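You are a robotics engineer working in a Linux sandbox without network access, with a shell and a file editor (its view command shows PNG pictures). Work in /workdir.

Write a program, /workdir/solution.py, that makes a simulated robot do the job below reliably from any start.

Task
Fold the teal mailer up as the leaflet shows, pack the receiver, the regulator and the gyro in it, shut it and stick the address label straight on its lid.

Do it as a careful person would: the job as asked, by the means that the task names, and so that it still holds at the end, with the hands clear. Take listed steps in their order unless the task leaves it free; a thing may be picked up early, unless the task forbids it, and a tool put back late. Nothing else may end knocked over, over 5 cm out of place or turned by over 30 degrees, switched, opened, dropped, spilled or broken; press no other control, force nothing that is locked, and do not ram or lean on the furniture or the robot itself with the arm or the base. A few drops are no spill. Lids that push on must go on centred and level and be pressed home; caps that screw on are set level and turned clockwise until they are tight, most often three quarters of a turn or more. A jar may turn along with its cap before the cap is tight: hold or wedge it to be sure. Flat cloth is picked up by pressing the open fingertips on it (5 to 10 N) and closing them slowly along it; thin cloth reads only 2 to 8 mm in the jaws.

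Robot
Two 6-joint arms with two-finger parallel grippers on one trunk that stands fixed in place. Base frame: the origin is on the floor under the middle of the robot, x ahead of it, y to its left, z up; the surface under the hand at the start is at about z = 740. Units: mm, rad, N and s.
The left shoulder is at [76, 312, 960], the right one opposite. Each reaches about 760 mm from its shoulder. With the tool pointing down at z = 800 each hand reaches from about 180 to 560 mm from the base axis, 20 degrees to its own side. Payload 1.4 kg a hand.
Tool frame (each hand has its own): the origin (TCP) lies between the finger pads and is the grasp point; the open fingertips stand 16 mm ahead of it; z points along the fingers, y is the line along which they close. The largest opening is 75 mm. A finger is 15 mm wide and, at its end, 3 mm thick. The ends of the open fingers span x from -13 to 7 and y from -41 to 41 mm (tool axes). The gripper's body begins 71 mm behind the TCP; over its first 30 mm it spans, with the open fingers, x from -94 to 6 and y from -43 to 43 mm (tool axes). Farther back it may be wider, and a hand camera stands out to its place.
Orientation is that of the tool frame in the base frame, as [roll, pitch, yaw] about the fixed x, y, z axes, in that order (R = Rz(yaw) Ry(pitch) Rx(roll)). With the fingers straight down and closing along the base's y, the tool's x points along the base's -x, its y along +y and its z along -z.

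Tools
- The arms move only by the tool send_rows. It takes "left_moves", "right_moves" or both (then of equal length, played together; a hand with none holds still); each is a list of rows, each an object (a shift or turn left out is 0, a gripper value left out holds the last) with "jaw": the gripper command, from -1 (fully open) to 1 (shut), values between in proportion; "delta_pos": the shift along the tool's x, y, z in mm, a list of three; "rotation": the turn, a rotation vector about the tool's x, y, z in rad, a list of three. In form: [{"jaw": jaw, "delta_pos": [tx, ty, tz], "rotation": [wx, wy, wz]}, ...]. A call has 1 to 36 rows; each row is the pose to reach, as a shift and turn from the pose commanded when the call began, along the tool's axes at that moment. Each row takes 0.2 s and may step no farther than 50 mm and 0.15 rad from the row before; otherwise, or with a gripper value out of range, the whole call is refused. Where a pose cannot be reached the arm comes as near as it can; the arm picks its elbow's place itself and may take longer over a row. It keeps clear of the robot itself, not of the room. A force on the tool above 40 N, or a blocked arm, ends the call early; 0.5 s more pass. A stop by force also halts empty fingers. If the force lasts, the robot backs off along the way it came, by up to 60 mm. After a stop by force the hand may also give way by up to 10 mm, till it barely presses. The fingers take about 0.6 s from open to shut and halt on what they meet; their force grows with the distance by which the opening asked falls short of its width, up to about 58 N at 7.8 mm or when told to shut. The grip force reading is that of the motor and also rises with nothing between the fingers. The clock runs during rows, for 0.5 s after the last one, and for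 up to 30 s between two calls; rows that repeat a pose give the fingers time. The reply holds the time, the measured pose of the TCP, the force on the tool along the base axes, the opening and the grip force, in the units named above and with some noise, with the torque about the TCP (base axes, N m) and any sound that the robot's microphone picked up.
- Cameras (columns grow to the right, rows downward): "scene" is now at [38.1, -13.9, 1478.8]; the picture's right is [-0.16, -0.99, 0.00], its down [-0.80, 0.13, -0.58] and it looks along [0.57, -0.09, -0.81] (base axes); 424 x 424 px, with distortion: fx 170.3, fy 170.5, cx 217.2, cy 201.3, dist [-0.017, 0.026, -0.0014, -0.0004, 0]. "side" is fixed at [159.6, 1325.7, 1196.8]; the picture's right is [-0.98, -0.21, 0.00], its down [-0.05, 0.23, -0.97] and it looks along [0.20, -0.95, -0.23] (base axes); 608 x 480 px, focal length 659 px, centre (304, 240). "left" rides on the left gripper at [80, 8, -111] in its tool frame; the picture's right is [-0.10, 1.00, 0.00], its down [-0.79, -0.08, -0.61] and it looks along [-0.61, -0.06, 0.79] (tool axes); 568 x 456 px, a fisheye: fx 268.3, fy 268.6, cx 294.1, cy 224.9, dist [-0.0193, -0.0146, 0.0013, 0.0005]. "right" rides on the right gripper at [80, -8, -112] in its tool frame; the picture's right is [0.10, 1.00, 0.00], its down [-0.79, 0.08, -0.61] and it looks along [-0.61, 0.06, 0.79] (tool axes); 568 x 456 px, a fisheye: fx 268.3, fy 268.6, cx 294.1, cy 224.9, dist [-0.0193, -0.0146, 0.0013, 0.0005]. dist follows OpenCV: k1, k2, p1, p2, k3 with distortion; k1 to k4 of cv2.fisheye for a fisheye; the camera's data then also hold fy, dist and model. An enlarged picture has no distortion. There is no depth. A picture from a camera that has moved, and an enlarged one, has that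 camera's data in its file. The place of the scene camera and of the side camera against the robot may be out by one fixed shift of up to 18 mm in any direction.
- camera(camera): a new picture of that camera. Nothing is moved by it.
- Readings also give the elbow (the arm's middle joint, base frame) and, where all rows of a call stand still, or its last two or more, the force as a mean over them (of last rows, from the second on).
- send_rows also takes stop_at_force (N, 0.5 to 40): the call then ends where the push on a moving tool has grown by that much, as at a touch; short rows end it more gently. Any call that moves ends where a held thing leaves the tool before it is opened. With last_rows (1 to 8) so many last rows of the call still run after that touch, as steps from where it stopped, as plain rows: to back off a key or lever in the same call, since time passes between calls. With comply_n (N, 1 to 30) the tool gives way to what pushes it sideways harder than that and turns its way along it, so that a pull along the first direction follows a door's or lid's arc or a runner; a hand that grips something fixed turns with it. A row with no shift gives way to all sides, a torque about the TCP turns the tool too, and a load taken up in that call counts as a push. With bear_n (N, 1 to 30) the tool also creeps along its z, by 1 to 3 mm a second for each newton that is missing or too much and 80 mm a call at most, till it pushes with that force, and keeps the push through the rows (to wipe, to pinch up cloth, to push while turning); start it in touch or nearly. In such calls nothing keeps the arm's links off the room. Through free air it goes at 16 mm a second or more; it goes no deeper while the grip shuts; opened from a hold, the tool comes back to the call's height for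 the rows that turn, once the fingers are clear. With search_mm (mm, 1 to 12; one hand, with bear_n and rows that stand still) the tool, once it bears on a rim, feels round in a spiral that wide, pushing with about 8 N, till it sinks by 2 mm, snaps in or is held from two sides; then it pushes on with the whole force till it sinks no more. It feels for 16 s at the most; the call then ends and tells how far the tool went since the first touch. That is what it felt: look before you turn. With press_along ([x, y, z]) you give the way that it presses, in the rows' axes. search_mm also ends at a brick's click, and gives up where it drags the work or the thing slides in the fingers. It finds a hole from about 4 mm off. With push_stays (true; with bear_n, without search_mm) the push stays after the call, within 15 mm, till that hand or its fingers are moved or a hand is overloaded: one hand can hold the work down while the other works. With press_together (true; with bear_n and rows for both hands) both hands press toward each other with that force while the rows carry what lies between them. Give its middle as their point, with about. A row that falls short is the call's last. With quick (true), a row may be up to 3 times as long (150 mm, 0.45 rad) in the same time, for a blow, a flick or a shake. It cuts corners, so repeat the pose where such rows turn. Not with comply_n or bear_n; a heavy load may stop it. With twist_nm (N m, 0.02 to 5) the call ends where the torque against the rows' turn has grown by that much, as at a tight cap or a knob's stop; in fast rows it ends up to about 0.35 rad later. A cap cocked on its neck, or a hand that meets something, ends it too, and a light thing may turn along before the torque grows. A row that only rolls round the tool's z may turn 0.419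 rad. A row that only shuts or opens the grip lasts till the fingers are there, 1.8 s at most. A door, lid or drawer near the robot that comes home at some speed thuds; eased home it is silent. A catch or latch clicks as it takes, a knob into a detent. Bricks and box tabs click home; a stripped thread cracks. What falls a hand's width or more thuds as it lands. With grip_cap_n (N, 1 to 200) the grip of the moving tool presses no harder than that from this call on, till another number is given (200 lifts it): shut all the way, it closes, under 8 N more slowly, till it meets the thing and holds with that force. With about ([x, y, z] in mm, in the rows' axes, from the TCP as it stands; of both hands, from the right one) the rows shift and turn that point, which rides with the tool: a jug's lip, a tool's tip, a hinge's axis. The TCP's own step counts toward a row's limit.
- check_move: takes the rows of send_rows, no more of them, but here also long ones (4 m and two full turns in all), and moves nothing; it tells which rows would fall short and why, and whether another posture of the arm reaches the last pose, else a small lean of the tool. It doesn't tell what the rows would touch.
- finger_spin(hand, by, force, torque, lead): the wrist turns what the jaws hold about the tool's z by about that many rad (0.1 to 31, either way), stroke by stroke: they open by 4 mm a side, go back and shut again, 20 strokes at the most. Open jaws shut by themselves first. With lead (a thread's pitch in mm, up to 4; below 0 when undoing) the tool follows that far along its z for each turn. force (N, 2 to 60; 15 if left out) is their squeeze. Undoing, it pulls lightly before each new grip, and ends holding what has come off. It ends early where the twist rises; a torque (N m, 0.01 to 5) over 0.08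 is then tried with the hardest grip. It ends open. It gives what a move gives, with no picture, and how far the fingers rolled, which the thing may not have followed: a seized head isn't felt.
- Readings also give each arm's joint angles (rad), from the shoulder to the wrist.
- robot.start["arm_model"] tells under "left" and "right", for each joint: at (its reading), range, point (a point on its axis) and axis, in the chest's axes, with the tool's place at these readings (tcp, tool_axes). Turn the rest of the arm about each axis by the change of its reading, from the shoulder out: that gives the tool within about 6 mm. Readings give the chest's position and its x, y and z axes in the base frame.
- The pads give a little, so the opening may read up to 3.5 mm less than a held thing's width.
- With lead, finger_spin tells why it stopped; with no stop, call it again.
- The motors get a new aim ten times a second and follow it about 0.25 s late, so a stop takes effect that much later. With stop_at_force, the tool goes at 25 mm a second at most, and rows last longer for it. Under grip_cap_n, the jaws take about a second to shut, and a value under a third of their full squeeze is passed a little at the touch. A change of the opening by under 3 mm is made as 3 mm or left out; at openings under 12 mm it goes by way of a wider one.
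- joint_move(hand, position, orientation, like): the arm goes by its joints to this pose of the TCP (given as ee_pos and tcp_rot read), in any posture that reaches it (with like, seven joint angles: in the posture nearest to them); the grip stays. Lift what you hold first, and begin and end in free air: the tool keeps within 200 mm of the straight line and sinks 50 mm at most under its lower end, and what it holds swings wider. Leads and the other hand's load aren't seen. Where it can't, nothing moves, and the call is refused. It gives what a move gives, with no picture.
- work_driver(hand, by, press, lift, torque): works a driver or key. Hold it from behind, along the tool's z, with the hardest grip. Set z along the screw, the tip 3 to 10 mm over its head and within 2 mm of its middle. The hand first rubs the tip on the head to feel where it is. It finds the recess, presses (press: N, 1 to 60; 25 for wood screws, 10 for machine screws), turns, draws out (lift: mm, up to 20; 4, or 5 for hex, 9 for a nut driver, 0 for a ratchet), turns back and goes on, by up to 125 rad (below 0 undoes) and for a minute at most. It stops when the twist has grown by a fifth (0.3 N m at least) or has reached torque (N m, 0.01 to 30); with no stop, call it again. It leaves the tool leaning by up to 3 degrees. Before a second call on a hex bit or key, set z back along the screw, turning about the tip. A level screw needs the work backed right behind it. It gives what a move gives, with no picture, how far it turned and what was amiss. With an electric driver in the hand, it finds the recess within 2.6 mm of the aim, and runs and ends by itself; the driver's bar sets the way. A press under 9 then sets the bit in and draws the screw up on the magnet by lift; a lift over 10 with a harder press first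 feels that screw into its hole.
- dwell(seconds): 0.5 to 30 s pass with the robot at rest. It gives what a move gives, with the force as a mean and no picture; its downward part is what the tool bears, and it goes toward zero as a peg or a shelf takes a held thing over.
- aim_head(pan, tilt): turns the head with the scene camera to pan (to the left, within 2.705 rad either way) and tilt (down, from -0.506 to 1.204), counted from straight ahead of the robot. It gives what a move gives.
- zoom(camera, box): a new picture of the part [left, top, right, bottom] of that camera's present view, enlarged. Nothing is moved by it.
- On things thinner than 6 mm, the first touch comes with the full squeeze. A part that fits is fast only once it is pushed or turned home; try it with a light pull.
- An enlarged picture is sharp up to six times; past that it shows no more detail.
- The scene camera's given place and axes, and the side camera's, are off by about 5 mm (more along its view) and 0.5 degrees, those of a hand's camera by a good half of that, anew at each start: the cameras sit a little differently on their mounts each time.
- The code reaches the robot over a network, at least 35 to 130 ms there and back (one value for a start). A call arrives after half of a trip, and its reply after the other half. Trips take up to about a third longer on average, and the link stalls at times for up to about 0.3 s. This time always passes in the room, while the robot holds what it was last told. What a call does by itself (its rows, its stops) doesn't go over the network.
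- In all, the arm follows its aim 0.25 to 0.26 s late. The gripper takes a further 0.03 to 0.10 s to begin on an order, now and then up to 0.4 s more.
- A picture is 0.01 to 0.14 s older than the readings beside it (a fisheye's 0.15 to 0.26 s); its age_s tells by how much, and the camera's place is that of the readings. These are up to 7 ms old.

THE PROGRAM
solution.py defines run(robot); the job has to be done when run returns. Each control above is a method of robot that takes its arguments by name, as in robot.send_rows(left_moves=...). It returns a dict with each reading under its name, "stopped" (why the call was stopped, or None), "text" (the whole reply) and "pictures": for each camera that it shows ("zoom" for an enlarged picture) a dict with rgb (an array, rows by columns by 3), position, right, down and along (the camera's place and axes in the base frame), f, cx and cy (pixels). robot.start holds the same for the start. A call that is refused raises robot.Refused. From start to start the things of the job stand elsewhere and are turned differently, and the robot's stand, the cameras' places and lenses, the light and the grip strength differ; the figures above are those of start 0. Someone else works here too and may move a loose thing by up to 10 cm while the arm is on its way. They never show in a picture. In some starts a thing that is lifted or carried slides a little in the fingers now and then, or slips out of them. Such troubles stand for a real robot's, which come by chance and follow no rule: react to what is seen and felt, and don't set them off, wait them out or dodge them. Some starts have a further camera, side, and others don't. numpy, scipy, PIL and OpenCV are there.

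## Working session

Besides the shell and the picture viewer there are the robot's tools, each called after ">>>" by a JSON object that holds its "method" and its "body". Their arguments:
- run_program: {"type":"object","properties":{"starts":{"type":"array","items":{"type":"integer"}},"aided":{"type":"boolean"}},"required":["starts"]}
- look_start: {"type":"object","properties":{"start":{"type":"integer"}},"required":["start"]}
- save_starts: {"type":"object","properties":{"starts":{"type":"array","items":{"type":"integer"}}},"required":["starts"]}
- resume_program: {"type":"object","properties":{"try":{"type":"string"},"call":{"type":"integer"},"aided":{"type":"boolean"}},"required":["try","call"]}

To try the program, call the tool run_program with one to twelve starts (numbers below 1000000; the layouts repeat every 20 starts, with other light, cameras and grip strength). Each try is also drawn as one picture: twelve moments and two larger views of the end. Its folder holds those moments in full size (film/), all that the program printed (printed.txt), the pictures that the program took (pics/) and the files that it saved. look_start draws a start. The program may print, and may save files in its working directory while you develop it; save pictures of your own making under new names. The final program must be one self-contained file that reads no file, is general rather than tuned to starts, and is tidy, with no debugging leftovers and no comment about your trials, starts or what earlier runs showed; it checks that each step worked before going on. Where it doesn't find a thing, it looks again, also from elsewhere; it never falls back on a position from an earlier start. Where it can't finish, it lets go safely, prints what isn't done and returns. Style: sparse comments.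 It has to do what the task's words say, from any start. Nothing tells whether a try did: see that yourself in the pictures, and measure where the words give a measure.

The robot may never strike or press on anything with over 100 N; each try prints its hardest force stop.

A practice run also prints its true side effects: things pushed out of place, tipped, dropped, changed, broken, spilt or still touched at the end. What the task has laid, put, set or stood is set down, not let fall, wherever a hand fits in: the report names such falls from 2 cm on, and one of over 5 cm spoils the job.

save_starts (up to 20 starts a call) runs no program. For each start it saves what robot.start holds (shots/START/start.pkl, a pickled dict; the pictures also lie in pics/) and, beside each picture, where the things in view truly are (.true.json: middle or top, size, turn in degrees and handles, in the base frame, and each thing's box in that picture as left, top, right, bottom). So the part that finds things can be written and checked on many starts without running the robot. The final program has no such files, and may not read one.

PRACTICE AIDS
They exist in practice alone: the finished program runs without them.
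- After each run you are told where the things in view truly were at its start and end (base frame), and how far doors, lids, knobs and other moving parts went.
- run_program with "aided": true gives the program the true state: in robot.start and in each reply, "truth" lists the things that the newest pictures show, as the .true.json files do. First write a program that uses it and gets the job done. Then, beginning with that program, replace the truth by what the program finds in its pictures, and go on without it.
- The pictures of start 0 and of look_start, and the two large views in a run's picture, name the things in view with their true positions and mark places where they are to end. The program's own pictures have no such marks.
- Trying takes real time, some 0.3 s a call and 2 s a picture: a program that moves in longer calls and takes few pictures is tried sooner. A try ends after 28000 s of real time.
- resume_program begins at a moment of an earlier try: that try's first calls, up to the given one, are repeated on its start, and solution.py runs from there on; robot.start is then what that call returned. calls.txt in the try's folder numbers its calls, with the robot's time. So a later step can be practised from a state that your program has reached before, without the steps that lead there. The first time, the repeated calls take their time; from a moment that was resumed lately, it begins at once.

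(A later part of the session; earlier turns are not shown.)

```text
truly, at the start (base frame, mm): teal mailer middle [399.0, -82.0, 741.0], turned -75.0 degrees; receiver middle [596.0, 251.0, 752.0], turned -116.0 degrees; teal mailer inside top [403.0, -81.0, 743.0], turned -75.0 degrees; regulator middle [527.0, 280.0, 753.0], turned -109.0 degrees; gyro middle [665.0, 222.0, 752.0], turned -107.0 degrees; address label middle [391.0, -485.0, 815.0], turned -70.0 degrees; teal mailer right front ear middle [346.0, -215.0, 741.0], turned to -0.0 degrees (shut 90.0, open 0.0); teal mailer front wall middle [315.0, -105.0, 741.0], turned to 0.0 degrees (shut 90.0, open 0.0); teal mailer right outer wall middle [432.0, -202.0, 741.0], turned to -0.0 degrees (shut 90.0, open 0.0); teal mailer right wall top middle [441.0, -236.0, 741.0], turned to 0.0 degrees (shut 90.0, open 0.0); sunscreen middle [315.0, 485.0, 781.0], turned -100.0 degrees; teal mailer right inner wall middle [450.0, -269.0, 741.0], turned to 0.0 degrees (shut 90.0, open 0.0); teal mailer right back ear middle [513.0, -170.0, 741.0], turned to 0.0 degrees (shut 90.0, open 0.0); teal mailer back wall middle [484.0, -58.0, 741.0], turned to -0.0 degrees (shut 90.0, open 0.0); teal mailer left front ear middle [285.0, 6.0, 741.0], turned to -0.0 degrees (shut 90.0, open 0.0); stopwatch middle [314.0, 566.0, 748.0], turned -75.0 degrees
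truly, at the end (base frame, mm): teal mailer middle [379.0, -11.0, 741.0], turned -85.0 degrees; receiver middle [376.0, -11.0, 751.0], turned -176.0 degrees; teal mailer inside top [383.0, -11.0, 743.0], turned -85.0 degrees; regulator middle [370.0, 38.0, 752.0], turned -175.0 degrees; gyro middle [374.0, -60.0, 751.0], turned -176.0 degrees; address label middle [377.0, -10.0, 804.0], turned -86.0 degrees; sunscreen middle [315.0, 485.0, 781.0], turned -100.0 degrees; stopwatch middle [314.0, 566.0, 748.0], turned -75.0 degrees; label feeder middle [436.0, -469.0, 777.0], turned -70.0 degrees; field tray middle [445.0, 530.0, 755.0], turned 0.0 degrees; teal mailer left wall top middle [372.0, 79.0, 804.0], turned to 92.5 degrees (shut 90.0, open 0.0); teal mailer right wall top middle [387.0, -101.0, 804.0], turned to 92.2 degrees (shut 90.0, open 0.0); teal mailer left front ear middle [340.0, 76.0, 772.0], turned to 89.7 degrees (shut 90.0, open 0.0); teal mailer left outer wall middle [371.0, 82.0, 773.0], turned to 89.6 degrees (shut 90.0, open 0.0); teal mailer right outer wall middle [387.0, -104.0, 773.0], turned to 89.6 degrees (shut 90.0, open 0.0); teal mailer left inner wall middle [372.0, 75.0, 773.0], turned to 86.8 degrees (shut 90.0, open 0.0)
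truly, parts that move: teal mailer right front ear turns from 90 (shut) to 0 (open) degrees: -0 at the start, -4.5 to 169.8 on the way, 89.5 at the end; teal mailer front wall turns from 90 (shut) to 0 (open) degrees: 0 at the start, 0 to 137 on the way, 89.4 at the end; teal mailer right outer wall turns from 90 (shut) to 0 (open) degrees: -0 at the start, -0 to 90.6 on the way, 89.6 at the end; teal mailer right wall top turns from 90 (shut) to 0 (open) degrees: 0 at the start, 0 to 98.1 on the way, 92.2 at the end; teal mailer right inner wall turns from 90 (shut) to 0 (open) degrees: 0 at the start, -0.1 to 111.5 on the way, 87.1 at the end; teal mailer right back ear turns from 90 (shut) to 0 (open) degrees: 0 at the start, -29.1 to 167.3 on the way, 89.5 at the end; teal mailer back wall turns from 90 (shut) to 0 (open) degrees: -0 at the start, -0 to 148.7 on the way, 90.9 at the end; teal mailer left front ear turns from 90 (shut) to 0 (open) degrees: -0 at the start, -4.5 to 164.1 on the way, 89.7 at the end

start 226: the program ran to its end; ended at 837 s after 403 calls; force stops 0; side effects: none; picture: runs/123_start226/film.png
truly, at the start (base frame, mm): teal mailer middle [279.0, -43.0, 741.0], turned -100.0 degrees; receiver middle [565.0, 332.0, 752.0], turned 102.0 degrees; teal mailer inside top [282.0, -44.0, 743.0], turned -100.0 degrees; regulator middle [637.0, 352.0, 753.0], turned 109.0 degrees; gyro middle [493.0, 312.0, 752.0], turned 111.0 degrees; address label middle [318.0, -404.0, 815.0], turned -58.0 degrees; sunscreen middle [265.0, 585.0, 781.0], turned -100.0 degrees; teal mailer back wall middle [365.0, -59.0, 741.0], turned to -0.0 degrees (shut 90.0, open 0.0); teal mailer right back ear middle [343.0, -172.0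, 741.0], turned to 0.0 degrees (shut 90.0, open 0.0); stopwatch middle [264.0, 666.0, 748.0], turned -75.0 degrees; teal mailer right outer wall middle [256.0, -166.0, 741.0], turned to -0.0 degrees (shut 90.0, open 0.0); field tray middle [395.0, 630.0, 755.0], turned 0.0 degrees; teal mailer right wall top middle [250.0, -200.0, 741.0], turned to 0.0 degrees (shut 90.0, open 0.0); teal mailer lid middle [450.0, -75.0, 741.0], turned to -0.0 degrees (shut 90.0, open 0.0); teal mailer right lid wing middle [431.0, -178.0, 741.0], turned to 0.0 degrees (shut 90.0, open 0.0); teal mailer front wall middle [192.0, -27.0, 741.0], turned to -0.0 degrees (shut 90.0, open 0.0)
truly, at the end (base frame, mm): teal mailer middle [374.0, -7.0, 741.0], turned -91.0 degrees; receiver middle [370.0, -5.0, 751.0], turned 177.0 degrees; teal mailer inside top [378.0, -7.0, 743.0], turned -91.0 degrees; regulator middle [374.0, 41.0, 752.0], turned 177.0 degrees; gyro middle [370.0, -54.0, 751.0], turned 177.0 degrees; address label middle [376.0, -7.0, 804.0], turned -91.0 degrees; label feeder middle [358.0, -379.0, 777.0], turned -57.0 degrees; sunscreen middle [265.0, 585.0, 781.0], turned -100.0 degrees; stopwatch middle [264.0, 666.0, 748.0], turned -75.0 degrees; teal mailer right wall top middle [373.0, -97.0, 804.0], turned to 92.2 degrees (shut 90.0, open 0.0); field tray middle [395.0, 630.0, 755.0], turned 0.0 degrees; teal mailer right front ear middle [341.0, -96.0, 772.0], turned to 89.5 degrees (shut 90.0, open 0.0); teal mailer right outer wall middle [372.0, -100.0, 773.0], turned to 89.6 degrees (shut 90.0, open 0.0); teal mailer right inner wall middle [373.0, -93.0, 773.0], turned to 87.2 degrees (shut 90.0, open 0.0); teal mailer left wall top middle [376.0, 83.0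, 804.0], turned to 92.7 degrees (shut 90.0, open 0.0); teal mailer right lid wing middle [374.0, -86.0, 779.0], turned to 97.8 degrees (shut 90.0, open 0.0)
truly, parts that move: teal mailer back wall turns from 90 (shut) to 0 (open) degrees: -0 at the start, -0 to 147.8 on the way, 91 at the end; teal mailer right back ear turns from 90 (shut) to 0 (open) degrees: 0 at the start, -27.2 to 172 on the way, 89.5 at the end; teal mailer right outer wall turns from 90 (shut) to 0 (open) degrees: -0 at the start, -0 to 90.6 on the way, 89.6 at the end; teal mailer right wall top turns from 90 (shut) to 0 (open) degrees: 0 at the start, -0.1 to 98.1 on the way, 92.2 at the end; teal mailer lid turns from 90 (shut) to 0 (open) degrees: -0 at the start, -13.1 to 91.4 on the way, 91.4 at the end; teal mailer right lid wing turns from 90 (shut) to 0 (open) degrees: 0 at the start, 0 to 172 on the way, 97.8 at the end; teal mailer front wall turns from 90 (shut) to 0 (open) degrees: -0 at the start, -0 to 136.5 on the way, 89.3 at the end; teal mailer right inner wall turns from 90 (shut) to 0 (open) degrees: 0 at the start, -0.1 to 108.6 on the way, 87.2 at the end

start 227: the program ran to its end; ended at 858 s after 402 calls; force stops 0; side effects: none; picture: runs/123_start227/film.png
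truly, at the start (base frame, mm): teal mailer middle [263.0, -44.0, 741.0], turned -102.0 degrees; receiver middle [308.0, 342.0, 752.0], turned -145.0 degrees; teal mailer inside top [267.0, -45.0, 743.0], turned -102.0 degrees; regulator middle [262.0, 402.0, 753.0], turned -138.0 degrees; gyro middle [353.0, 283.0, 752.0], turned -136.0 degrees; address label middle [251.0, -363.0, 815.0], turned -91.0 degrees; label feeder middle [299.0, -363.0, 777.0], turned -91.0 degrees; spares tray middle [308.0, 342.0, 746.0], turned -142.0 degrees; teal mailer right inner wall middle [221.0, -233.0, 741.0], turned to 0.0 degrees (shut 90.0, open 0.0); teal mailer left inner wall middle [305.0, 146.0, 741.0], turned to 0.0 degrees (shut 90.0, open 0.0); teal mailer left wall top middle [298.0, 112.0, 741.0], turned to 0.0 degrees (shut 90.0, open 0.0); teal mailer right wall top middle [229.0, -200.0, 741.0], turned to 0.0 degrees (shut 90.0, open 0.0); teal mailer left outer wall middle [290.0, 78.0, 741.0], turned to -0.0 degrees (shut 90.0, open 0.0); teal mailer right back ear middle [323.0, -175.0, 741.0], turned to 0.0 degrees (shut 90.0, open 0.0); teal mailer right outer wall middle [236.0, -166.0, 741.0], turned to -0.0 degrees (shut 90.0, open 0.0); teal mailer left front ear middle [203.0, 87.0, 741.0], turned to -0.0 degrees (shut 90.0, open 0.0)
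truly, at the end (base frame, mm): teal mailer middle [364.0, -15.0, 741.0], turned -94.0 degrees; receiver middle [358.0, -14.0, 751.0], turned 175.0 degrees; teal mailer inside top [368.0, -16.0, 743.0], turned -94.0 degrees; regulator middle [356.0, 34.0, 752.0], turned 175.0 degrees; gyro middle [355.0, -64.0, 751.0], turned 174.0 degrees; address label middle [358.0, -17.0, 804.0], turned -95.0 degrees; label feeder middle [300.0, -364.0, 777.0], turned -91.0 degrees; spares tray middle [309.0, 345.0, 746.0], turned -142.0 degrees; sunscreen middle [215.0, 585.0, 781.0], turned -100.0 degrees; field tray middle [345.0, 630.0, 755.0], turned 0.0 degrees; stopwatch middle [214.0, 666.0, 748.0], turned -75.0 degrees; teal mailer right wall top middle [358.0, -105.0, 804.0], turned to 92.2 degrees (shut 90.0, open 0.0); teal mailer right front ear middle [327.0, -103.0, 772.0], turned to 89.5 degrees (shut 90.0, open 0.0); teal mailer right outer wall middle [358.0, -109.0, 773.0], turned to 89.6 degrees (shut 90.0, open 0.0); teal mailer left wall top middle [370.0, 75.0, 804.0], turned to 92.8 degrees (shut 90.0, open 0.0); teal mailer right inner wall middle [359.0, -102.0, 773.0], turned to 87.1 degrees (shut 90.0, open 0.0)
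truly, parts that move: teal mailer right inner wall turns from 90 (shut) to 0 (open) degrees: 0 at the start, 0 to 109.5 on the way, 87.1 at the end; teal mailer left inner wall turns from 90 (shut) to 0 (open) degrees: 0 at the start, 0 to 106 on the way, 86.5 at the end; teal mailer left wall top turns from 90 (shut) to 0 (open) degrees: 0 at the start, -0.3 to 97.9 on the way, 92.8 at the end; teal mailer right wall top turns from 90 (shut) to 0 (open) degrees: 0 at the start, 0 to 98.1 on the way, 92.2 at the end; teal mailer left outer wall turns from 90 (shut) to 0 (open) degrees: -0 at the start, -0.1 to 90.6 on the way, 89.6 at the end; teal mailer right back ear turns from 90 (shut) to 0 (open) degrees: 0 at the start, -28.4 to 172 on the way, 89.6 at the end; teal mailer right outer wall turns from 90 (shut) to 0 (open) degrees: -0 at the start, -0 to 90.7 on the way, 89.6 at the end; teal mailer left front ear turns from 90 (shut) to 0 (open) degrees: -0 at the start, -4.8 to 168.5 on the way, 89.8 at the end

start 229: the program ran to its end; ended at 864 s after 416 calls; force stops 0; side effects: none; picture: runs/123_start229/film.png
truly, at the start (base frame, mm): teal mailer middle [394.0, 142.0, 741.0], turned -101.0 degrees; receiver middle [649.0, 411.0, 752.0], turned -37.0 degrees; teal mailer inside top [398.0, 141.0, 743.0], turned -101.0 degrees; regulator middle [607.0, 350.0, 753.0], turned -30.0 degrees; gyro middle [691.0, 473.0, 752.0], turned -28.0 degrees; address label middle [433.0, -299.0, 815.0], turned -89.0 degrees; teal mailer right front ear middle [286.0, 46.0, 741.0], turned to -0.0 degrees (shut 90.0, open 0.0); teal mailer right inner wall middle [355.0, -49.0, 741.0], turned to 0.0 degrees (shut 90.0, open 0.0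); teal mailer right wall top middle [362.0, -15.0, 741.0], turned to 0.0 degrees (shut 90.0, open 0.0); teal mailer right outer wall middle [369.0, 19.0, 741.0], turned to -0.0 degrees (shut 90.0, open 0.0); sunscreen middle [365.0, 685.0, 781.0], turned -100.0 degrees; teal mailer front wall middle [308.0, 159.0, 741.0], turned to 0.0 degrees (shut 90.0, open 0.0); teal mailer right back ear middle [456.0, 12.0, 741.0], turned to 0.0 degrees (shut 90.0, open 0.0); stopwatch middle [364.0, 766.0, 748.0], turned -75.0 degrees; teal mailer back wall middle [480.0, 124.0, 741.0], turned to -0.0 degrees (shut 90.0, open 0.0); teal mailer right lid wing middle [544.0, 4.0, 741.0], turned to 0.0 degrees (shut 90.0, open 0.0)
truly, at the end (base frame, mm): teal mailer middle [380.0, 47.0, 741.0], turned -85.0 degrees; receiver middle [366.0, 48.0, 751.0], turned 5.0 degrees; teal mailer inside top [384.0, 48.0, 743.0], turned -85.0 degrees; regulator middle [367.0, 97.0, 752.0], turned 6.0 degrees; gyro middle [368.0, -2.0, 751.0], turned 2.0 degrees; address label middle [383.0, 48.0, 804.0], turned -86.0 degrees; label feeder middle [481.0, -298.0, 777.0], turned -89.0 degrees; teal mailer left wall top middle [373.0, 137.0, 804.0], turned to 92.7 degrees (shut 90.0, open 0.0); teal mailer left front ear middle [341.0, 135.0, 772.0], turned to 89.9 degrees (shut 90.0, open 0.0); teal mailer left outer wall middle [373.0, 141.0, 773.0], turned to 89.6 degrees (shut 90.0, open 0.0); teal mailer left inner wall middle [373.0, 134.0, 773.0], turned to 86.6 degrees (shut 90.0, open 0.0); teal mailer left lid wing middle [375.0, 126.0, 779.0], turned to 98.2 degrees (shut 90.0, open 0.0); teal mailer left back ear middle [404.0, 140.0, 771.0], turned to 89.5 degrees (shut 90.0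, open 0.0); teal mailer right wall top middle [387.0, -42.0, 804.0], turned to 91.8 degrees (shut 90.0, open 0.0); teal mailer front wall middle [324.0, 43.0, 773.0], turned to 89.4 degrees (shut 90.0, open 0.0); teal mailer lid middle [381.0, 47.0, 802.0], turned to 91.4 degrees (shut 90.0, open 0.0)
truly, parts that move: teal mailer right front ear turns from 90 (shut) to 0 (open) degrees: -0 at the start, -4.1 to 169.3 on the way, 89.5 at the end; teal mailer right inner wall turns from 90 (shut) to 0 (open) degrees: 0 at the start, 0 to 110.3 on the way, 87.6 at the end; teal mailer right wall top turns from 90 (shut) to 0 (open) degrees: 0 at the start, 0 to 98.1 on the way, 91.8 at the end; teal mailer right outer wall turns from 90 (shut) to 0 (open) degrees: -0 at the start, -0 to 90.6 on the way, 89.6 at the end; teal mailer front wall turns from 90 (shut) to 0 (open) degrees: 0 at the start, 0 to 136.8 on the way, 89.4 at the end; teal mailer right back ear turns from 90 (shut) to 0 (open) degrees: 0 at the start, -25.8 to 168.2 on the way, 89.5 at the end; teal mailer back wall turns from 90 (shut) to 0 (open) degrees: -0 at the start, -0 to 147.4 on the way, 91 at the end; teal mailer right lid wing turns from 90 (shut) to 0 (open) degrees: 0 at the start, 0 to 172 on the way, 96.1 at the end

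start 230: the program ran to its end; ended at 818 s after 383 calls; force stops 0; side effects: none; picture: runs/123_start230/film.png
truly, at the start (base frame, mm): teal mailer middle [356.0, -23.0, 741.0], turned -76.0 degrees; receiver middle [542.0, 322.0, 752.0], turned -159.0 degrees; teal mailer inside top [360.0, -22.0, 743.0], turned -76.0 degrees; regulator middle [512.0, 390.0, 753.0], turned -152.0 degrees; gyro middle [572.0, 253.0, 752.0], turned -150.0 degrees; address label middle [371.0, -451.0, 815.0], turned -122.0 degrees; sunscreen middle [315.0, 535.0, 781.0], turned -100.0 degrees; stopwatch middle [314.0, 616.0, 748.0], turned -75.0 degrees; teal mailer right front ear middle [300.0, -156.0, 741.0], turned to -0.0 degrees (shut 90.0, open 0.0); teal mailer front wall middle [271.0, -45.0, 741.0], turned to 0.0 degrees (shut 90.0, open 0.0); teal mailer right outer wall middle [386.0, -145.0, 741.0], turned to -0.0 degrees (shut 90.0, open 0.0); teal mailer right wall top middle [394.0, -179.0, 741.0], turned to 0.0 degrees (shut 90.0, open 0.0); field tray middle [445.0, 580.0, 755.0], turned 0.0 degrees; teal mailer right inner wall middle [403.0, -212.0, 741.0], turned to 0.0 degrees (shut 90.0, open 0.0); teal mailer right back ear middle [468.0, -114.0, 741.0], turned to 0.0 degrees (shut 90.0, open 0.0); teal mailer back wall middle [441.0, -2.0, 741.0], turned to -0.0 degrees (shut 90.0, open 0.0)
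truly, at the end (base frame, mm): teal mailer middle [371.0, -9.0, 741.0], turned -90.0 degrees; receiver middle [365.0, -9.0, 751.0], turned 178.0 degrees; teal mailer inside top [375.0, -9.0, 743.0], turned -90.0 degrees; regulator middle [367.0, 40.0, 752.0], turned 177.0 degrees; gyro middle [360.0, -57.0, 751.0], turned 178.0 degrees; address label middle [369.0, -12.0, 804.0], turned -92.0 degrees; sunscreen middle [315.0, 535.0, 781.0], turned -100.0 degrees; label feeder middle [412.0, -477.0, 777.0], turned -122.0 degrees; stopwatch middle [314.0, 616.0, 748.0], turned -75.0 degrees; field tray middle [445.0, 580.0, 755.0], turned 0.0 degrees; teal mailer right wall top middle [370.0, -100.0, 804.0], turned to 92.7 degrees (shut 90.0, open 0.0); teal mailer right outer wall middle [370.0, -103.0, 773.0], turned to 89.6 degrees (shut 90.0, open 0.0); teal mailer left wall top middle [372.0, 81.0, 804.0], turned to 92.9 degrees (shut 90.0, open 0.0); teal mailer left front ear middle [340.0, 81.0, 772.0], turned to 89.9 degrees (shut 90.0, open 0.0); teal mailer right inner wall middle [370.0, -96.0, 773.0], turned to 86.6 degrees (shut 90.0, open 0.0); teal mailer right lid wing middle [372.0, -88.0, 779.0], turned to 97.6 degrees (shut 90.0, open 0.0)
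truly, parts that move: teal mailer right front ear turns from 90 (shut) to 0 (open) degrees: -0 at the start, -4.4 to 171.4 on the way, 89.5 at the end; teal mailer front wall turns from 90 (shut) to 0 (open) degrees: 0 at the start, 0 to 137 on the way, 89.4 at the end; teal mailer right outer wall turns from 90 (shut) to 0 (open) degrees: -0 at the start, -0 to 90.6 on the way, 89.6 at the end; teal mailer right wall top turns from 90 (shut) to 0 (open) degrees: 0 at the start, 0 to 98.1 on the way, 92.7 at the end; teal mailer right inner wall turns from 90 (shut) to 0 (open) degrees: 0 at the start, -0.1 to 109.9 on the way, 86.6 at the end; teal mailer right back ear turns from 90 (shut) to 0 (open) degrees: 0 at the start, -25.9 to 167.7 on the way, 89.5 at the end; teal mailer back wall turns from 90 (shut) to 0 (open) degrees: -0 at the start, -0 to 147.4 on the way, 91 at the end; teal mailer left inner wall turns from 90 (shut) to 0 (open) degrees: 0 at the start, 0 to 109.4 on the way, 86.5 at the end

start 231: the program ran to its end; ended at 872 s after 424 calls; force stops 0; side effects: none; picture: runs/123_start231/film.png
truly, at the start (base frame, mm): teal mailer middle [333.0, 47.0, 741.0], turned -114.0 degrees; receiver middle [554.0, 412.0, 752.0], turned -102.0 degrees; teal mailer inside top [337.0, 45.0, 743.0], turned -114.0 degrees; regulator middle [480.0, 424.0, 753.0], turned -95.0 degrees; gyro middle [628.0, 400.0, 752.0], turned -93.0 degrees; address label middle [359.0, -356.0, 815.0], turned -70.0 degrees; teal mailer right outer wall middle [282.0, -67.0, 741.0], turned to -0.0 degrees (shut 90.0, open 0.0); teal mailer right front ear middle [207.0, -22.0, 741.0], turned to -0.0 degrees (shut 90.0, open 0.0); teal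 mailer right wall top middle [268.0, -99.0, 741.0], turned to 0.0 degrees (shut 90.0, open 0.0); teal mailer front wall middle [253.0, 83.0, 741.0], turned to 0.0 degrees (shut 90.0, open 0.0); teal mailer right inner wall middle [254.0, -130.0, 741.0], turned to 0.0 degrees (shut 90.0, open 0.0); teal mailer right back ear middle [365.0, -94.0, 741.0], turned to 0.0 degrees (shut 90.0, open 0.0); teal mailer back wall middle [414.0, 11.0, 741.0], turned to -0.0 degrees (shut 90.0, open 0.0); teal mailer left inner wall middle [413.0, 224.0, 741.0], turned to 0.0 degrees (shut 90.0, open 0.0); teal mailer left wall top middle [399.0, 193.0, 741.0], turned to 0.0 degrees (shut 90.0, open 0.0); teal mailer left front ear middle [302.0, 187.0, 741.0], turned to -0.0 degrees (shut 90.0, open 0.0)
truly, at the end (base frame, mm): teal mailer middle [371.0, 19.0, 741.0], turned -91.0 degrees; receiver middle [363.0, 21.0, 751.0], turned 179.0 degrees; teal mailer inside top [375.0, 19.0, 743.0], turned -91.0 degrees; regulator middle [364.0, 68.0, 752.0], turned 179.0 degrees; gyro middle [362.0, -28.0, 751.0], turned 179.0 degrees; address label middle [370.0, 16.0, 804.0], turned -91.0 degrees; label feeder middle [406.0, -349.0, 777.0], turned -64.0 degrees; sunscreen middle [265.0, 635.0, 781.0], turned -100.0 degrees; teal mailer left wall top middle [372.0, 109.0, 804.0], turned to 92.8 degrees (shut 90.0, open 0.0); teal mailer left front ear middle [340.0, 109.0, 772.0], turned to 89.5 degrees (shut 90.0, open 0.0); teal mailer left outer wall middle [372.0, 112.0, 773.0], turned to 89.6 degrees (shut 90.0, open 0.0); teal mailer left inner wall middle [372.0, 105.0, 773.0], turned to 86.5 degrees (shut 90.0, open 0.0); stopwatch middle [264.0, 716.0, 748.0], turned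 -75.0 degrees; teal mailer right wall top middle [370.0, -71.0, 804.0], turned to 92.7 degrees (shut 90.0, open 0.0); teal mailer left lid wing middle [373.0, 98.0, 779.0], turned to 97.0 degrees (shut 90.0, open 0.0); field tray middle [395.0, 680.0, 755.0], turned 0.0 degrees
truly, parts that move: teal mailer right outer wall turns from 90 (shut) to 0 (open) degrees: -0 at the start, -0 to 90.6 on the way, 89.6 at the end; teal mailer right front ear turns from 90 (shut) to 0 (open) degrees: -0 at the start, -4 to 169.6 on the way, 89.5 at the end; teal mailer right wall top turns from 90 (shut) to 0 (open) degrees: 0 at the start, -0.1 to 98.1 on the way, 92.7 at the end; teal mailer front wall turns from 90 (shut) to 0 (open) degrees: 0 at the start, 0 to 136.7 on the way, 89.4 at the end; teal mailer right inner wall turns from 90 (shut) to 0 (open) degrees: 0 at the start, -0.1 to 109.1 on the way, 86.6 at the end; teal mailer right back ear turns from 90 (shut) to 0 (open) degrees: 0 at the start, -28.4 to 172 on the way, 89.5 at the end; teal mailer back wall turns from 90 (shut) to 0 (open) degrees: -0 at the start, -0 to 148.5 on the way, 91 at the end; teal mailer left inner wall turns from 90 (shut) to 0 (open) degrees: 0 at the start, 0 to 108.8 on the way, 86.5 at the end

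start 236: the program ran to its end; ended at 848 s after 395 calls; force stops 0; side effects: none; picture: runs/123_start236/film.png
truly, at the start (base frame, mm): teal mailer middle [277.0, -100.0, 741.0], turned -113.0 degrees; receiver middle [254.0, 297.0, 752.0], turned 0.0 degrees; teal mailer inside top [280.0, -101.0, 743.0], turned -113.0 degrees; regulator middle [258.0, 222.0, 753.0], turned 7.0 degrees; gyro middle [250.0, 372.0, 752.0], turned 9.0 degrees; address label middle [306.0, -448.0, 815.0], turned -115.0 degrees; teal mailer left inner wall middle [354.0, 78.0, 741.0], turned to 0.0 degrees (shut 90.0, open 0.0); spares tray middle [254.0, 297.0, 746.0], turned 3.0 degrees; teal mailer left wall top middle [340.0, 47.0, 741.0], turned to 0.0 degrees (shut 90.0, open 0.0); teal mailer front wall middle [196.0, -65.0, 741.0], turned to 0.0 degrees (shut 90.0, open 0.0); teal mailer left outer wall middle [326.0, 15.0, 741.0], turned to -0.0 degrees (shut 90.0, open 0.0); teal mailer left front ear middle [243.0, 40.0, 741.0], turned to -0.0 degrees (shut 90.0, open 0.0); teal mailer back wall middle [358.0, -135.0, 741.0], turned to -0.0 degrees (shut 90.0, open 0.0); teal mailer left back ear middle [402.0, -29.0, 741.0], turned to 0.0 degrees (shut 90.0, open 0.0); teal mailer right outer wall middle [227.0, -215.0, 741.0], turned to -0.0 degrees (shut 90.0, open 0.0); teal mailer right front ear middle [152.0, -171.0, 741.0], turned to -0.0 degrees (shut 90.0, open 0.0)
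truly, at the end (base frame, mm): teal mailer middle [386.0, -13.0, 741.0], turned -86.0 degrees; receiver middle [377.0, -10.0, 751.0], turned 4.0 degrees; teal mailer inside top [390.0, -13.0, 743.0], turned -86.0 degrees; regulator middle [365.0, 40.0, 752.0], turned 3.0 degrees; gyro middle [381.0, -64.0, 751.0], turned 4.0 degrees; address label middle [387.0, -15.0, 804.0], turned -87.0 degrees; label feeder middle [350.0, -468.0, 777.0], turned -115.0 degrees; sunscreen middle [215.0, 535.0, 781.0], turned -100.0 degrees; spares tray middle [253.0, 297.0, 746.0], turned 3.0 degrees; field tray middle [345.0, 580.0, 755.0], turned 0.0 degrees; stopwatch middle [214.0, 616.0, 748.0], turned -75.0 degrees; teal mailer right wall top middle [392.0, -103.0, 804.0], turned to 91.9 degrees (shut 90.0, open 0.0); teal mailer right front ear middle [360.0, -105.0, 772.0], turned to 89.5 degrees (shut 90.0, open 0.0); teal mailer left wall top middle [381.0, 77.0, 804.0], turned to 92.7 degrees (shut 90.0, open 0.0); teal mailer left front ear middle [349.0, 75.0, 772.0], turned to 89.8 degrees (shut 90.0, open 0.0); teal mailer right outer wall middle [392.0, -106.0, 773.0], turned to 89.6 degrees (shut 90.0, open 0.0)
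truly, parts that move: teal mailer left inner wall turns from 90 (shut) to 0 (open) degrees: 0 at the start, 0 to 106.5 on the way, 86.6 at the end; teal mailer left wall top turns from 90 (shut) to 0 (open) degrees: 0 at the start, -0.3 to 97.9 on the way, 92.7 at the end; teal mailer front wall turns from 90 (shut) to 0 (open) degrees: 0 at the start, 0 to 137 on the way, 89.3 at the end; teal mailer left outer wall turns from 90 (shut) to 0 (open) degrees: -0 at the start, -0.2 to 90.6 on the way, 89.6 at the end; teal mailer left front ear turns from 90 (shut) to 0 (open) degrees: -0 at the start, -4.4 to 169.7 on the way, 89.8 at the end; teal mailer back wall turns from 90 (shut) to 0 (open) degrees: -0 at the start, -0 to 148.6 on the way, 91.1 at the end; teal mailer left back ear turns from 90 (shut) to 0 (open) degrees: 0 at the start, -12 to 148.3 on the way, 89.5 at the end; teal mailer right outer wall turns from 90 (shut) to 0 (open) degrees: -0 at the start, -0 to 90.7 on the way, 89.6 at the end

start 237: the program ran to its end; ended at 310 s after 157 calls; force stops 0; side effects: none; picture: runs/123_start237/film.png
truly, at the start (base frame, mm): teal mailer middle [348.0, -40.0, 741.0], turned -73.0 degrees; receiver middle [559.0, 240.0, 752.0], turned -84.0 degrees; teal mailer inside top [351.0, -39.0, 743.0], turned -73.0 degrees; regulator middle [485.0, 229.0, 753.0], turned -77.0 degrees; gyro middle [633.0, 252.0, 752.0], turned -75.0 degrees; address label middle [351.0, -458.0, 815.0], turned -88.0 degrees; sunscreen middle [315.0, 535.0, 781.0], turned -100.0 degrees; teal mailer front wall middle [264.0, -65.0, 741.0], turned to 0.0 degrees (shut 90.0, open 0.0); stopwatch middle [314.0, 616.0, 748.0], turned -75.0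 degrees; teal mailer right front ear middle [298.0, -175.0, 741.0], turned to -0.0 degrees (shut 90.0, open 0.0); teal mailer left front ear middle [231.0, 45.0, 741.0], turned to -0.0 degrees (shut 90.0, open 0.0); teal mailer right outer wall middle [384.0, -160.0, 741.0], turned to -0.0 degrees (shut 90.0, open 0.0); teal mailer right wall top middle [394.0, -193.0, 741.0], turned to 0.0 degrees (shut 90.0, open 0.0); teal mailer left outer wall middle [311.0, 80.0, 741.0], turned to -0.0 degrees (shut 90.0, open 0.0); field tray middle [445.0, 580.0, 755.0], turned 0.0 degrees; teal mailer back wall middle [432.0, -14.0, 741.0], turned to -0.0 degrees (shut 90.0, open 0.0)
truly, at the end (base frame, mm): teal mailer middle [323.0, -38.0, 799.0], turned -87.0 degrees; receiver middle [559.0, 240.0, 752.0], turned -84.0 degrees; teal mailer inside top [325.0, -38.0, 795.0], turned -87.0 degrees; regulator middle [485.0, 229.0, 753.0], turned -77.0 degrees; gyro middle [633.0, 252.0, 752.0], turned -75.0 degrees; address label middle [351.0, -458.0, 815.0], turned -88.0 degrees; teal mailer right front ear middle [348.0, -151.0, 867.0], turned to -1.0 degrees (shut 90.0, open 0.0); teal mailer right inner wall middle [336.0, -232.0, 803.0], turned to 1.1 degrees (shut 90.0, open 0.0); teal mailer right wall top middle [332.0, -198.0, 802.0], turned to 1.3 degrees (shut 90.0, open 0.0); teal mailer right outer wall middle [330.0, -163.0, 801.0], turned to 0.6 degrees (shut 90.0, open 0.0); teal mailer left wall top middle [368.0, 96.0, 805.0], turned to 54.2 degrees (shut 90.0, open 0.0); teal mailer left front ear middle [346.0, 55.0, 840.0], turned to 87.4 degrees (shut 90.0, open 0.0); teal mailer right back ear middle [368.0, -152.0, 743.0], turned to -4.5 degrees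 (shut 90.0, open 0.0); teal mailer left outer wall middle [341.0, 76.0, 801.0], turned to 51.6 degrees (shut 90.0, open 0.0); teal mailer front wall middle [343.0, -36.0, 865.0], turned to 79.5 degrees (shut 90.0, open 0.0); teal mailer left inner wall middle [381.0, 66.0, 807.0], turned to 57.2 degrees (shut 90.0, open 0.0)
truly, parts that move: teal mailer front wall turns from 90 (shut) to 0 (open) degrees: 0 at the start, 0 to 137.2 on the way, 79.5 at the end; teal mailer right front ear turns from 90 (shut) to 0 (open) degrees: -0 at the start, -4.8 to 0.1 on the way, -1 at the end; teal mailer left front ear turns from 90 (shut) to 0 (open) degrees: -0 at the start, -4.8 to 169.5 on the way, 87.4 at the end; teal mailer right outer wall turns from 90 (shut) to 0 (open) degrees: -0 at the start, -0 to 2.5 on the way, 0.6 at the end; teal mailer right wall top turns from 90 (shut) to 0 (open) degrees: 0 at the start, 0 to 1.3 on the way, 1.3 at the end; teal mailer left outer wall turns from 90 (shut) to 0 (open) degrees: -0 at the start, -0.3 to 90.6 on the way, 51.6 at the end; teal mailer back wall turns from 90 (shut) to 0 (open) degrees: -0 at the start, -0 to 148.4 on the way, 84.4 at the end; teal mailer right inner wall turns from 90 (shut) to 0 (open) degrees: 0 at the start, 0 to 1.1 on the way, 1.1 at the end
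3 Stuck('the mailer is not in sight')

start 239: the program ran to its end; ended at 300 s after 162 calls; force stops 0; side effects: none; picture: runs/123_start239/film.png
truly, at the start (base frame, mm): teal mailer middle [281.0, 49.0, 741.0], turned -76.0 degrees; receiver middle [439.0, 394.0, 752.0], turned 28.0 degrees; teal mailer inside top [285.0, 50.0, 743.0], turned -76.0 degrees; regulator middle [477.0, 329.0, 753.0], turned 35.0 degrees; gyro middle [400.0, 458.0, 752.0], turned 37.0 degrees; address label middle [305.0, -338.0, 815.0], turned -80.0 degrees; teal mailer left inner wall middle [235.0, 237.0, 741.0], turned to 0.0 degrees (shut 90.0, open 0.0); teal mailer front wall middle [196.0, 28.0, 741.0], turned to 0.0 degrees (shut 90.0, open 0.0); teal mailer left wall top middle [244.0, 204.0, 741.0], turned to 0.0 degrees (shut 90.0, open 0.0); teal mailer right outer wall middle [311.0, -73.0, 741.0], turned to -0.0 degrees (shut 90.0, open 0.0); teal mailer left back ear middle [338.0, 181.0, 741.0], turned to 0.0 degrees (shut 90.0, open 0.0); teal mailer right front ear middle [224.0, -83.0, 741.0], turned to -0.0 degrees (shut 90.0, open 0.0); teal mailer left outer wall middle [252.0, 170.0, 741.0], turned to -0.0 degrees (shut 90.0, open 0.0); teal mailer back wall middle [367.0, 70.0, 741.0], turned to -0.0 degrees (shut 90.0, open 0.0); teal mailer right wall top middle [319.0, -106.0, 741.0], turned to 0.0 degrees (shut 90.0, open 0.0); teal mailer right back ear middle [393.0, -42.0, 741.0], turned to 0.0 degrees (shut 90.0, open 0.0)
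truly, at the end (base frame, mm): teal mailer middle [386.0, -35.0, 741.0], turned -85.0 degrees; receiver middle [439.0, 394.0, 752.0], turned 28.0 degrees; teal mailer inside top [390.0, -35.0, 743.0], turned -85.0 degrees; regulator middle [477.0, 329.0, 753.0], turned 35.0 degrees; gyro middle [400.0, 458.0, 752.0], turned 37.0 degrees; address label middle [305.0, -338.0, 815.0], turned -80.0 degrees; teal mailer left inner wall middle [372.0, 126.0, 815.0], turned to 1.1 degrees (shut 90.0, open 0.0); label feeder middle [353.0, -330.0, 777.0], turned -80.0 degrees; teal mailer right lid wing middle [478.0, -133.0, 857.0], turned to 1.1 degrees (shut 90.0, open 0.0); teal mailer right front ear middle [333.0, -155.0, 771.0], turned to -1.0 degrees (shut 90.0, open 0.0); teal mailer left wall top middle [374.0, 103.0, 790.0], turned to 1.0 degrees (shut 90.0, open 0.0); teal mailer right inner wall middle [403.0, -229.0, 743.0], turned to 0.8 degrees (shut 90.0, open 0.0); teal mailer right wall top middle [400.0, -195.0, 742.0], turned to 1.0 degrees (shut 90.0, open 0.0); teal mailer left lid wing middle [459.0, 77.0, 857.0], turned to 0.0 degrees (shut 90.0, open 0.0); teal mailer right outer wall middle [397.0, -160.0, 742.0], turned to 0.4 degrees (shut 90.0, open 0.0); teal mailer right back ear middle [463.0, -144.0, 770.0], turned to -9.7 degrees (shut 90.0, open 0.0)
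truly, parts that move: teal mailer left inner wall turns from 90 (shut) to 0 (open) degrees: 0 at the start, 0 to 10.8 on the way, 1.1 at the end; teal mailer front wall turns from 90 (shut) to 0 (open) degrees: 0 at the start, 0 to 136.7 on the way, 77.8 at the end; teal mailer left wall top turns from 90 (shut) to 0 (open) degrees: 0 at the start, -0.3 to 11.7 on the way, 1 at the end; teal mailer right outer wall turns from 90 (shut) to 0 (open) degrees: -0 at the start, -0 to 2.6 on the way, 0.4 at the end; teal mailer left back ear turns from 90 (shut) to 0 (open) degrees: 0 at the start, -11.7 to 149 on the way, 86.1 at the end; teal mailer right front ear turns from 90 (shut) to 0 (open) degrees: -0 at the start, -4 to 0.1 on the way, -1 at the end; teal mailer left outer wall turns from 90 (shut) to 0 (open) degrees: -0 at the start, -0.2 to 90.7 on the way, 46.2 at the end; teal mailer back wall turns from 90 (shut) to 0 (open) degrees: -0 at the start, -0 to 148.5 on the way, 76.8 at the end
3 Stuck('the mailer is not in sight')
```

```bash
cd /workdir; for s in 220 223 224 225 226 227 229 230 231 236 237 239; do echo "== $s"; grep -E "FAULTS|Trying|likeness|  held|  error|seen" runs/123_start$s/out.txt | sed 's/np.float64//g' | cut -c1-110; grep -A1 dabbed runs/123_start$s/out.txt | tail -1; grep "spot white" runs/123_start$s/out.txt | tail -1;  done
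```

```text
== 220
FAULTS {-1: ['shut', 1]} [ 3.5 -5.   0. ] -1.0
Trying again: INJECTED shut.
  likeness [(0.63), (0.72), (0.8)]
[152] seen False False  l 229,-44,168 d 1,4,2 F 0,-2,-1 box -2,-9,2 0 F=87 Rbe=-9 B=86 Lfe=90
Trying again: the label was missed.
  held [-8.3 -0.9  0. ] [-3.4  0.6  1. ] 94 0.95
  error [5.8 1.1 0. ] 1.4
  held [-6.7  0.6 -0.4] [-1.3 -0.1  0.6] 93 0.94
  error [4.2 2.6 0. ] -0.7
   label [-0.  2. 63.] 0.0 2 [802.0, 806.0]
  spot white [371.1  -7.2 806.5] -91.1 0.9 110 1.0
== 223
FAULTS {-1: ['slid', 1]} [ 3.5 -5.   0. ] -1.0
Trying again: INJECTED slid.
  likeness [(0.6), (0.69), (0.77)]
[153] seen False False  l 230,-41,170 d 0,1,0 F 0,1,0 box -1,-10,2 0 F=88 Rbe=-11 B=88 Lfe=90
  held [-0.2 -9.6 -7.3] [-1.5 -1.5 -0.1] 100 1.0
  error [-2.3 -7.6  0. ] 1.1
  held [-1.4 -2.4 -7.7] [ 0.1 -1.2 -0.4] 100 0.99
  error [-1.1 -0.4  0. ] -0.5
   label [ 1. -1. 63.] 0.0 2 [802.0, 806.0]
  spot white [372.2  21.3 806.7] -91.8 0.91 110 1.0
== 224
FAULTS {-1: ['shut', 1]} [ 4.8 -7.2  0. ] 5.000000000000001
Trying again: INJECTED shut.
  likeness [(0.57), (0.68), (0.75)]
[154] seen False False  l 229,-41,169 d 1,1,1 F 1,-1,0 box 0,0,1 -0 F=86 Rbe=-8 B=86 Lfe=90
  held [ 5.7 -7.1 -1.9] [ 5.7 -2.2  1.3] 72 0.92
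  error [0. 0. 0.] 0.0
   label [ 3.2 -4.9 63. ] 4.0 2 [802.0, 806.0]
  spot white [364.4 -10.9 806.3] -87.5 0.89 110 1.0
== 225
FAULTS {-1: ['shut', 1]} [  0.8 -10.6   0. ] -7.0
Trying again: INJECTED shut.
  likeness [(0.61), (0.71), (0.79)]
[161] seen False True  l 230,-39,166 d 0,-1,4 F 1,-1,-1 box 11,-4,2 -2 F=87 Rbe=-8 B=85 Lfe=89
  held [-2.5  3.1  1.2] [-4.2  2.1  0.9] 97 0.95
  error [-5.   5.1  0. ] -5.8
  held [-2.3 -3.7  0.6] [1.8 2.1 0.9] 96 0.95
  error [-4.8 -1.7  0. ] 0.2
  held [ 2.4 -3.9  0.3] [1.7 1.8 0. ] 98 0.96
  error [-0.1 -1.9  0. ] 0.1
   label [-1.2 -1.9 63. ] -1.0 2 [802.0, 806.0]
  spot white [377.    0.1 806.9] -84.0 0.93 110 1.0
== 226
FAULTS {-1: ['slid', 1]} [ 3.5 -5.   0. ] -1.0
Trying again: INJECTED slid.
  likeness [(0.57), (0.67), (0.74)]
[156] seen False False  l 230,-38,172 d 0,-2,-2 F 1,-1,0 box -2,1,2 1 F=89 Rbe=-8 B=88 Lfe=90
  held [-2.5  2.1 -2.7] [-0.2 -1.6  0.4] 93 0.96
  error [0.  4.1 0. ] -0.2
   label [-0.  2. 63.] 0.0 2 [802.0, 806.0]
  spot white [372.4  -7.9 806.6] -91.6 0.88 110 1.0
== 227
FAULTS {1: ['front', 1]} [ -3.3 -11.1   0. ] 5.000000000000001
Trying again: INJECTED front.
  likeness [(0.81), (0.75), (0.74)]
[177] seen True True  r 230,-41,170 d 0,1,0 F 0,0,0 box 10,2,2 -2 t1 Lfe=90 Lt=94 Li=86 F=88 Lo=90 Lbe=90 B=88
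  held [ 5.1 -5.3 -2.3] [-6.9  0.2  0.8] 101 0.97
  error [-7.6 -3.3  0. ] 6.5
  held [-0.7 -1.7 -2.9] [-0.8  0.3  0.9] 100 0.97
  error [-1.8  0.3  0. ] 0.4
   label [ 2.4 -5.8 63. ] -1.0 2 [802.0, 805.0]
  spot white [355.7  -8.7 806.5] -93.1 0.92 110 1.0
== 229
FAULTS {-1: ['slid', 1]} [-2.2 -5.2  0. ] -7.0
Trying again: INJECTED slid.
  likeness [(0.57), (0.67), (0.73)]
[165] seen False False  l 229,-38,171 d 1,-2,-1 F 0,2,0 box -4,-5,2 1 F=88 Rbe=-8 B=88 Lfe=90
  held [  3.4 -10.4  -5.6] [ 4.6 -0.8 -0.2] 100 1.0
  error [-5.9 -8.4  0. ] -5.4
  held [-0.8 -3.4 -5.4] [ 0.3 -0.3  0.2] 98 0.97
  error [-1.7 -1.4  0. ] -1.1
  held [-2.1 -0.4 -4.6] [-0.7 -0.1  0.6] 99 0.96
  error [-0.4  1.6  0. ] -0.1
   label [-0.7  3.1 63. ] -1.0 2 [802.0, 806.0]
  spot white [385.7  44.  807. ] -86.6 0.93 110 1.0
== 230
FAULTS {1: ['shut', 1]} [ 3.5 -5.   0. ] -1.0
Trying again: INJECTED shut.
  likeness [(0.62), (0.73), (0.84)]
[193] seen False False  r 230,-40,168 d 0,0,2 F 0,-1,-1 box 1,2,2 0 Lfe=90 Lt=94 Li=86 F=88 Lo=90 Lbe=90 B=88 
  held [ 4.2 -6.3  0.4] [1.7 1.3 0.6] 92 0.94
  error [ 1.7 -4.3  0. ] -0.3
   label [ 3. -2. 63.] -2.0 2 [802.0, 806.0]
  spot white [365.8 -10.6 806.9] -92.4 0.91 110 1.0
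== 231
FAULTS {-1: ['shut', 1]} [ 3.5 -5.   0. ] -1.0
Trying again: INJECTED shut.
  likeness [(0.64), (0.73), (0.81)]
[150] seen False False  l 231,-41,168 d -1,1,2 F 0,-2,0 box -5,-3,1 0 F=87 Rbe=-8 B=86 Lfe=90
Trying again: the label was missed.
  held [-4.3 10.1 -1.8] [ 3.  -0.9  1.1] 92 0.97
  error [ 1.8 12.1  0. ] -3.4
  held [-0.8 -3.2 -1.5] [-0.5 -0.6  0.7] 93 0.97
  error [-1.7 -1.2  0. ] 0.1
   label [ 3.  -0.9 63. ] 0.0 2 [802.0, 806.0]
  spot white [371.2  11.1 805.9] -91.4 0.91 110 1.0
== 236
FAULTS {1: ['front', 1]} [ 3.5 -5.   0. ] -1.0
Trying again: INJECTED front.
  likeness [(0.81), (0.74), (0.75)]
[179] seen True True  r 231,-39,172 d -1,-1,-2 F 0,3,1 box 9,2,2 -1 Lfe=90 Lt=94 Li=86 Lo=90 F=88 Lbe=90 B=88 
  held [ 7.5 -3.3 -0.7] [ 1.5  0.4 -0.2] 92 0.94
  error [ 5.  -1.3  0. ] -0.5
  held [ 5.5 -4.  -1.5] [ 1.4  0.2 -0.1] 91 0.94
  error [ 3. -2.  0.] -0.6
   label [ 2.1  0.9 63. ] -1.0 2 [802.0, 806.0]
  spot white [383.5  -6.  807.2] -84.9 0.94 110 1.0
== 237
FAULTS {-1: ['shut', 1]} [ 3.5 -5.   0. ] -1.0
Trying again: INJECTED shut.
  likeness [(0.28), (0.39), (0.44)]
== 239
FAULTS {-1: ['raised', 1]} [ 3.5 -5.   0. ] -1.0
Trying again: INJECTED raised.
  likeness [(0.76), (0.77), (0.78)]
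Trying again: the mailer is not in sight.
  likeness [(0.75), (0.76), (0.77)]
```

```bash
cd /workdir && for s in 237 239; do echo "== $s"; grep -B7 -A40 -m1 "Trying" runs/123_start$s/out.txt | grep -v "^  File\|^    " | sed 's/np.float64//g' | cut -c1-210; done
```

```text
== 237
[128] free  l 202,1,170 d -2,-1,0 F -1,2,0 box -2,-8,2 -0 F=88 Rbe=-8 B=86 Rw=3
[130] again  l 88,-2,93 d -1,-2,-1 F 4,-3,2 r -57,-60,35 d 3,1,3 F 0,-1,16 w2 box -2,-8,1 -0 Li=6 Lt=9 F=88 Lo=90 Lfe=98 Lbe=90
[131] open  l 119,-3,85 d 5,-3,-3 F 0,2,-1 w66 box -2,-8,2 -0 Li=5 Lt=11 F=88 Lo=90 Lfe=98 Lbe=90
[132] rolling  l 97,-7,75 d 8,1,-1 F 3,-1,3 w66 box -2,-8,2 -0 Lt=40 Li=12 Lo=91 Lfe=98 F=88 Lbe=94
[133] rolling  l 93,-7,53 d 0,1,7 F 3,0,5 w66 box -2,-8,1 -0 Lt=96 Lo=90 Lfe=98 Li=13 Lbe=90 F=88
[134] rolling  l 97,-9,25 d -1,2,7 F -1,0,2 w66 box -2,-8,1 -0 Lo=89 Lfe=89 Lt=98 Li=52 Lbe=90 F=88
[137] shut  l 85,-7,23 d 5,-3,-3 F 4,-2,6 w18 box -1,-7,1 -0 Li=84 Lo=89 Lfe=89 Lt=83 Lbe=89 F=88 B=86
Trying again: INJECTED shut.
  likeness [(0.28), (0.39), (0.44)]
  locate near [-3.7 13.3] 4.0 {'back ear+': -9} 108 0.29
  locate wide [-10.5  -7.1] -3.7 {'back ear+': -9} 33 0.09
  locate right [-6.3 29.3] 3.8 {'back ear+': -9} 123 0.38
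  locate left [ -5.2 -18.9] 2.6 {'back ear+': -9} 130 0.33
Traceback (most recent call last):
<run_path>.Stuck: INJECTED shut

During handling of the above exception, another exception occurred:

Traceback (most recent call last):
== 239
[111] under  l 217,-7,5 d 0,3,3 F 0,0,-2 r -56,-57,89 d 0,-1,1 F 0,0,-2 w2 box 7,-6,28 -0 t26 F=61 Lbe=86 Lfe=99 Rbe=-11
[112] down  l 212,-4,9 d 0,0,0 F 3,1,-2 r -59,-59,35 d 3,1,3 F 0,-1,18 w2 box 7,0,2 -0 Li=5 Lt=6 F=87 Lo=10 Rbe=-10 Lfe=99 B=77
[113] half  l 207,-5,27 d 1,1,0 F 1,1,-2 box 5,-1,2 -0 Li=8 Lt=9 F=87 Lo=15 Lfe=99 Lbe=86 Rbe=-10
[114] half  l 199,-5,43 d 1,1,0 F 1,2,-2 box 5,-1,2 -0 Li=9 Lt=10 F=87 Lo=21 Lfe=99 Lbe=86 Rbe=-10
[115] half  l 188,-4,59 d 1,0,-1 F 2,1,-2 box 5,-1,1 -0 Li=11 Lt=12 F=87 Lo=28 Lfe=99 Lbe=86 Rbe=-10
[116] half  l 175,-4,74 d 1,0,-2 F 2,1,-1 box 5,-1,1 -0 Li=11 Lt=12 F=87 Lo=37 Lfe=99 Lbe=86
[117] raised  l 87,-3,90 d -3,-1,1 F 3,-1,1 r -57,-61,35 d 3,2,3 F -1,-1,18 w2 box 5,-1,1 -0 Li=8 Lt=11 F=87 Lo=91 Lfe=99 Lbe=91
Trying again: INJECTED raised.
  likeness [(0.76), (0.77), (0.78)]
  locate near [ -6.4 -24.5] 5.0 {'back ear+': -13} 193 0.63
  locate wide [-6.4 -0.6] 2.0 {'back ear+': -13} 185 0.61
  locate right [ -8.  -30.2] 5.4 {'back ear+': 0} 169 0.69
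  locate left [-10.4 -20. ] 4.7 {'back ear+': -18} 197 0.67
  locate near [1.7 4.5] -0.3 {} 110 0.49
  locate wide [-10.1  -8. ] 2.7 {} 102 0.47
  locate right [-5.5  0.9] 0.2 {} 60 0.36
  locate left [-2.2  9.2] -0.9 {} 159 0.61
Trying again: the mailer is not in sight.
  likeness [(0.75), (0.76), (0.77)]
  locate near [1.5 5.2] -0.4 {'back ear+': -14} 189 0.62
  locate wide [-6.6 -6.7] 2.7 {'back ear+': -13} 189 0.62
  locate right [ 1.1 -8.7] -0.1 {'back ear+': 17} 168 0.71
  locate left [-3.  10.3] -0.8 {'back ear+': -17} 188 0.61
  locate near [ 0.7 13.1] -0.2 {} 111 0.49
  locate wide [-11.3 -11.3] 2.8 {} 108 0.49
  locate right [-4.9 -7.2] 0.4 {} 65 0.38
  locate left [-3.5  6.2] -0.7 {} 167 0.55
Traceback (most recent call last):
```

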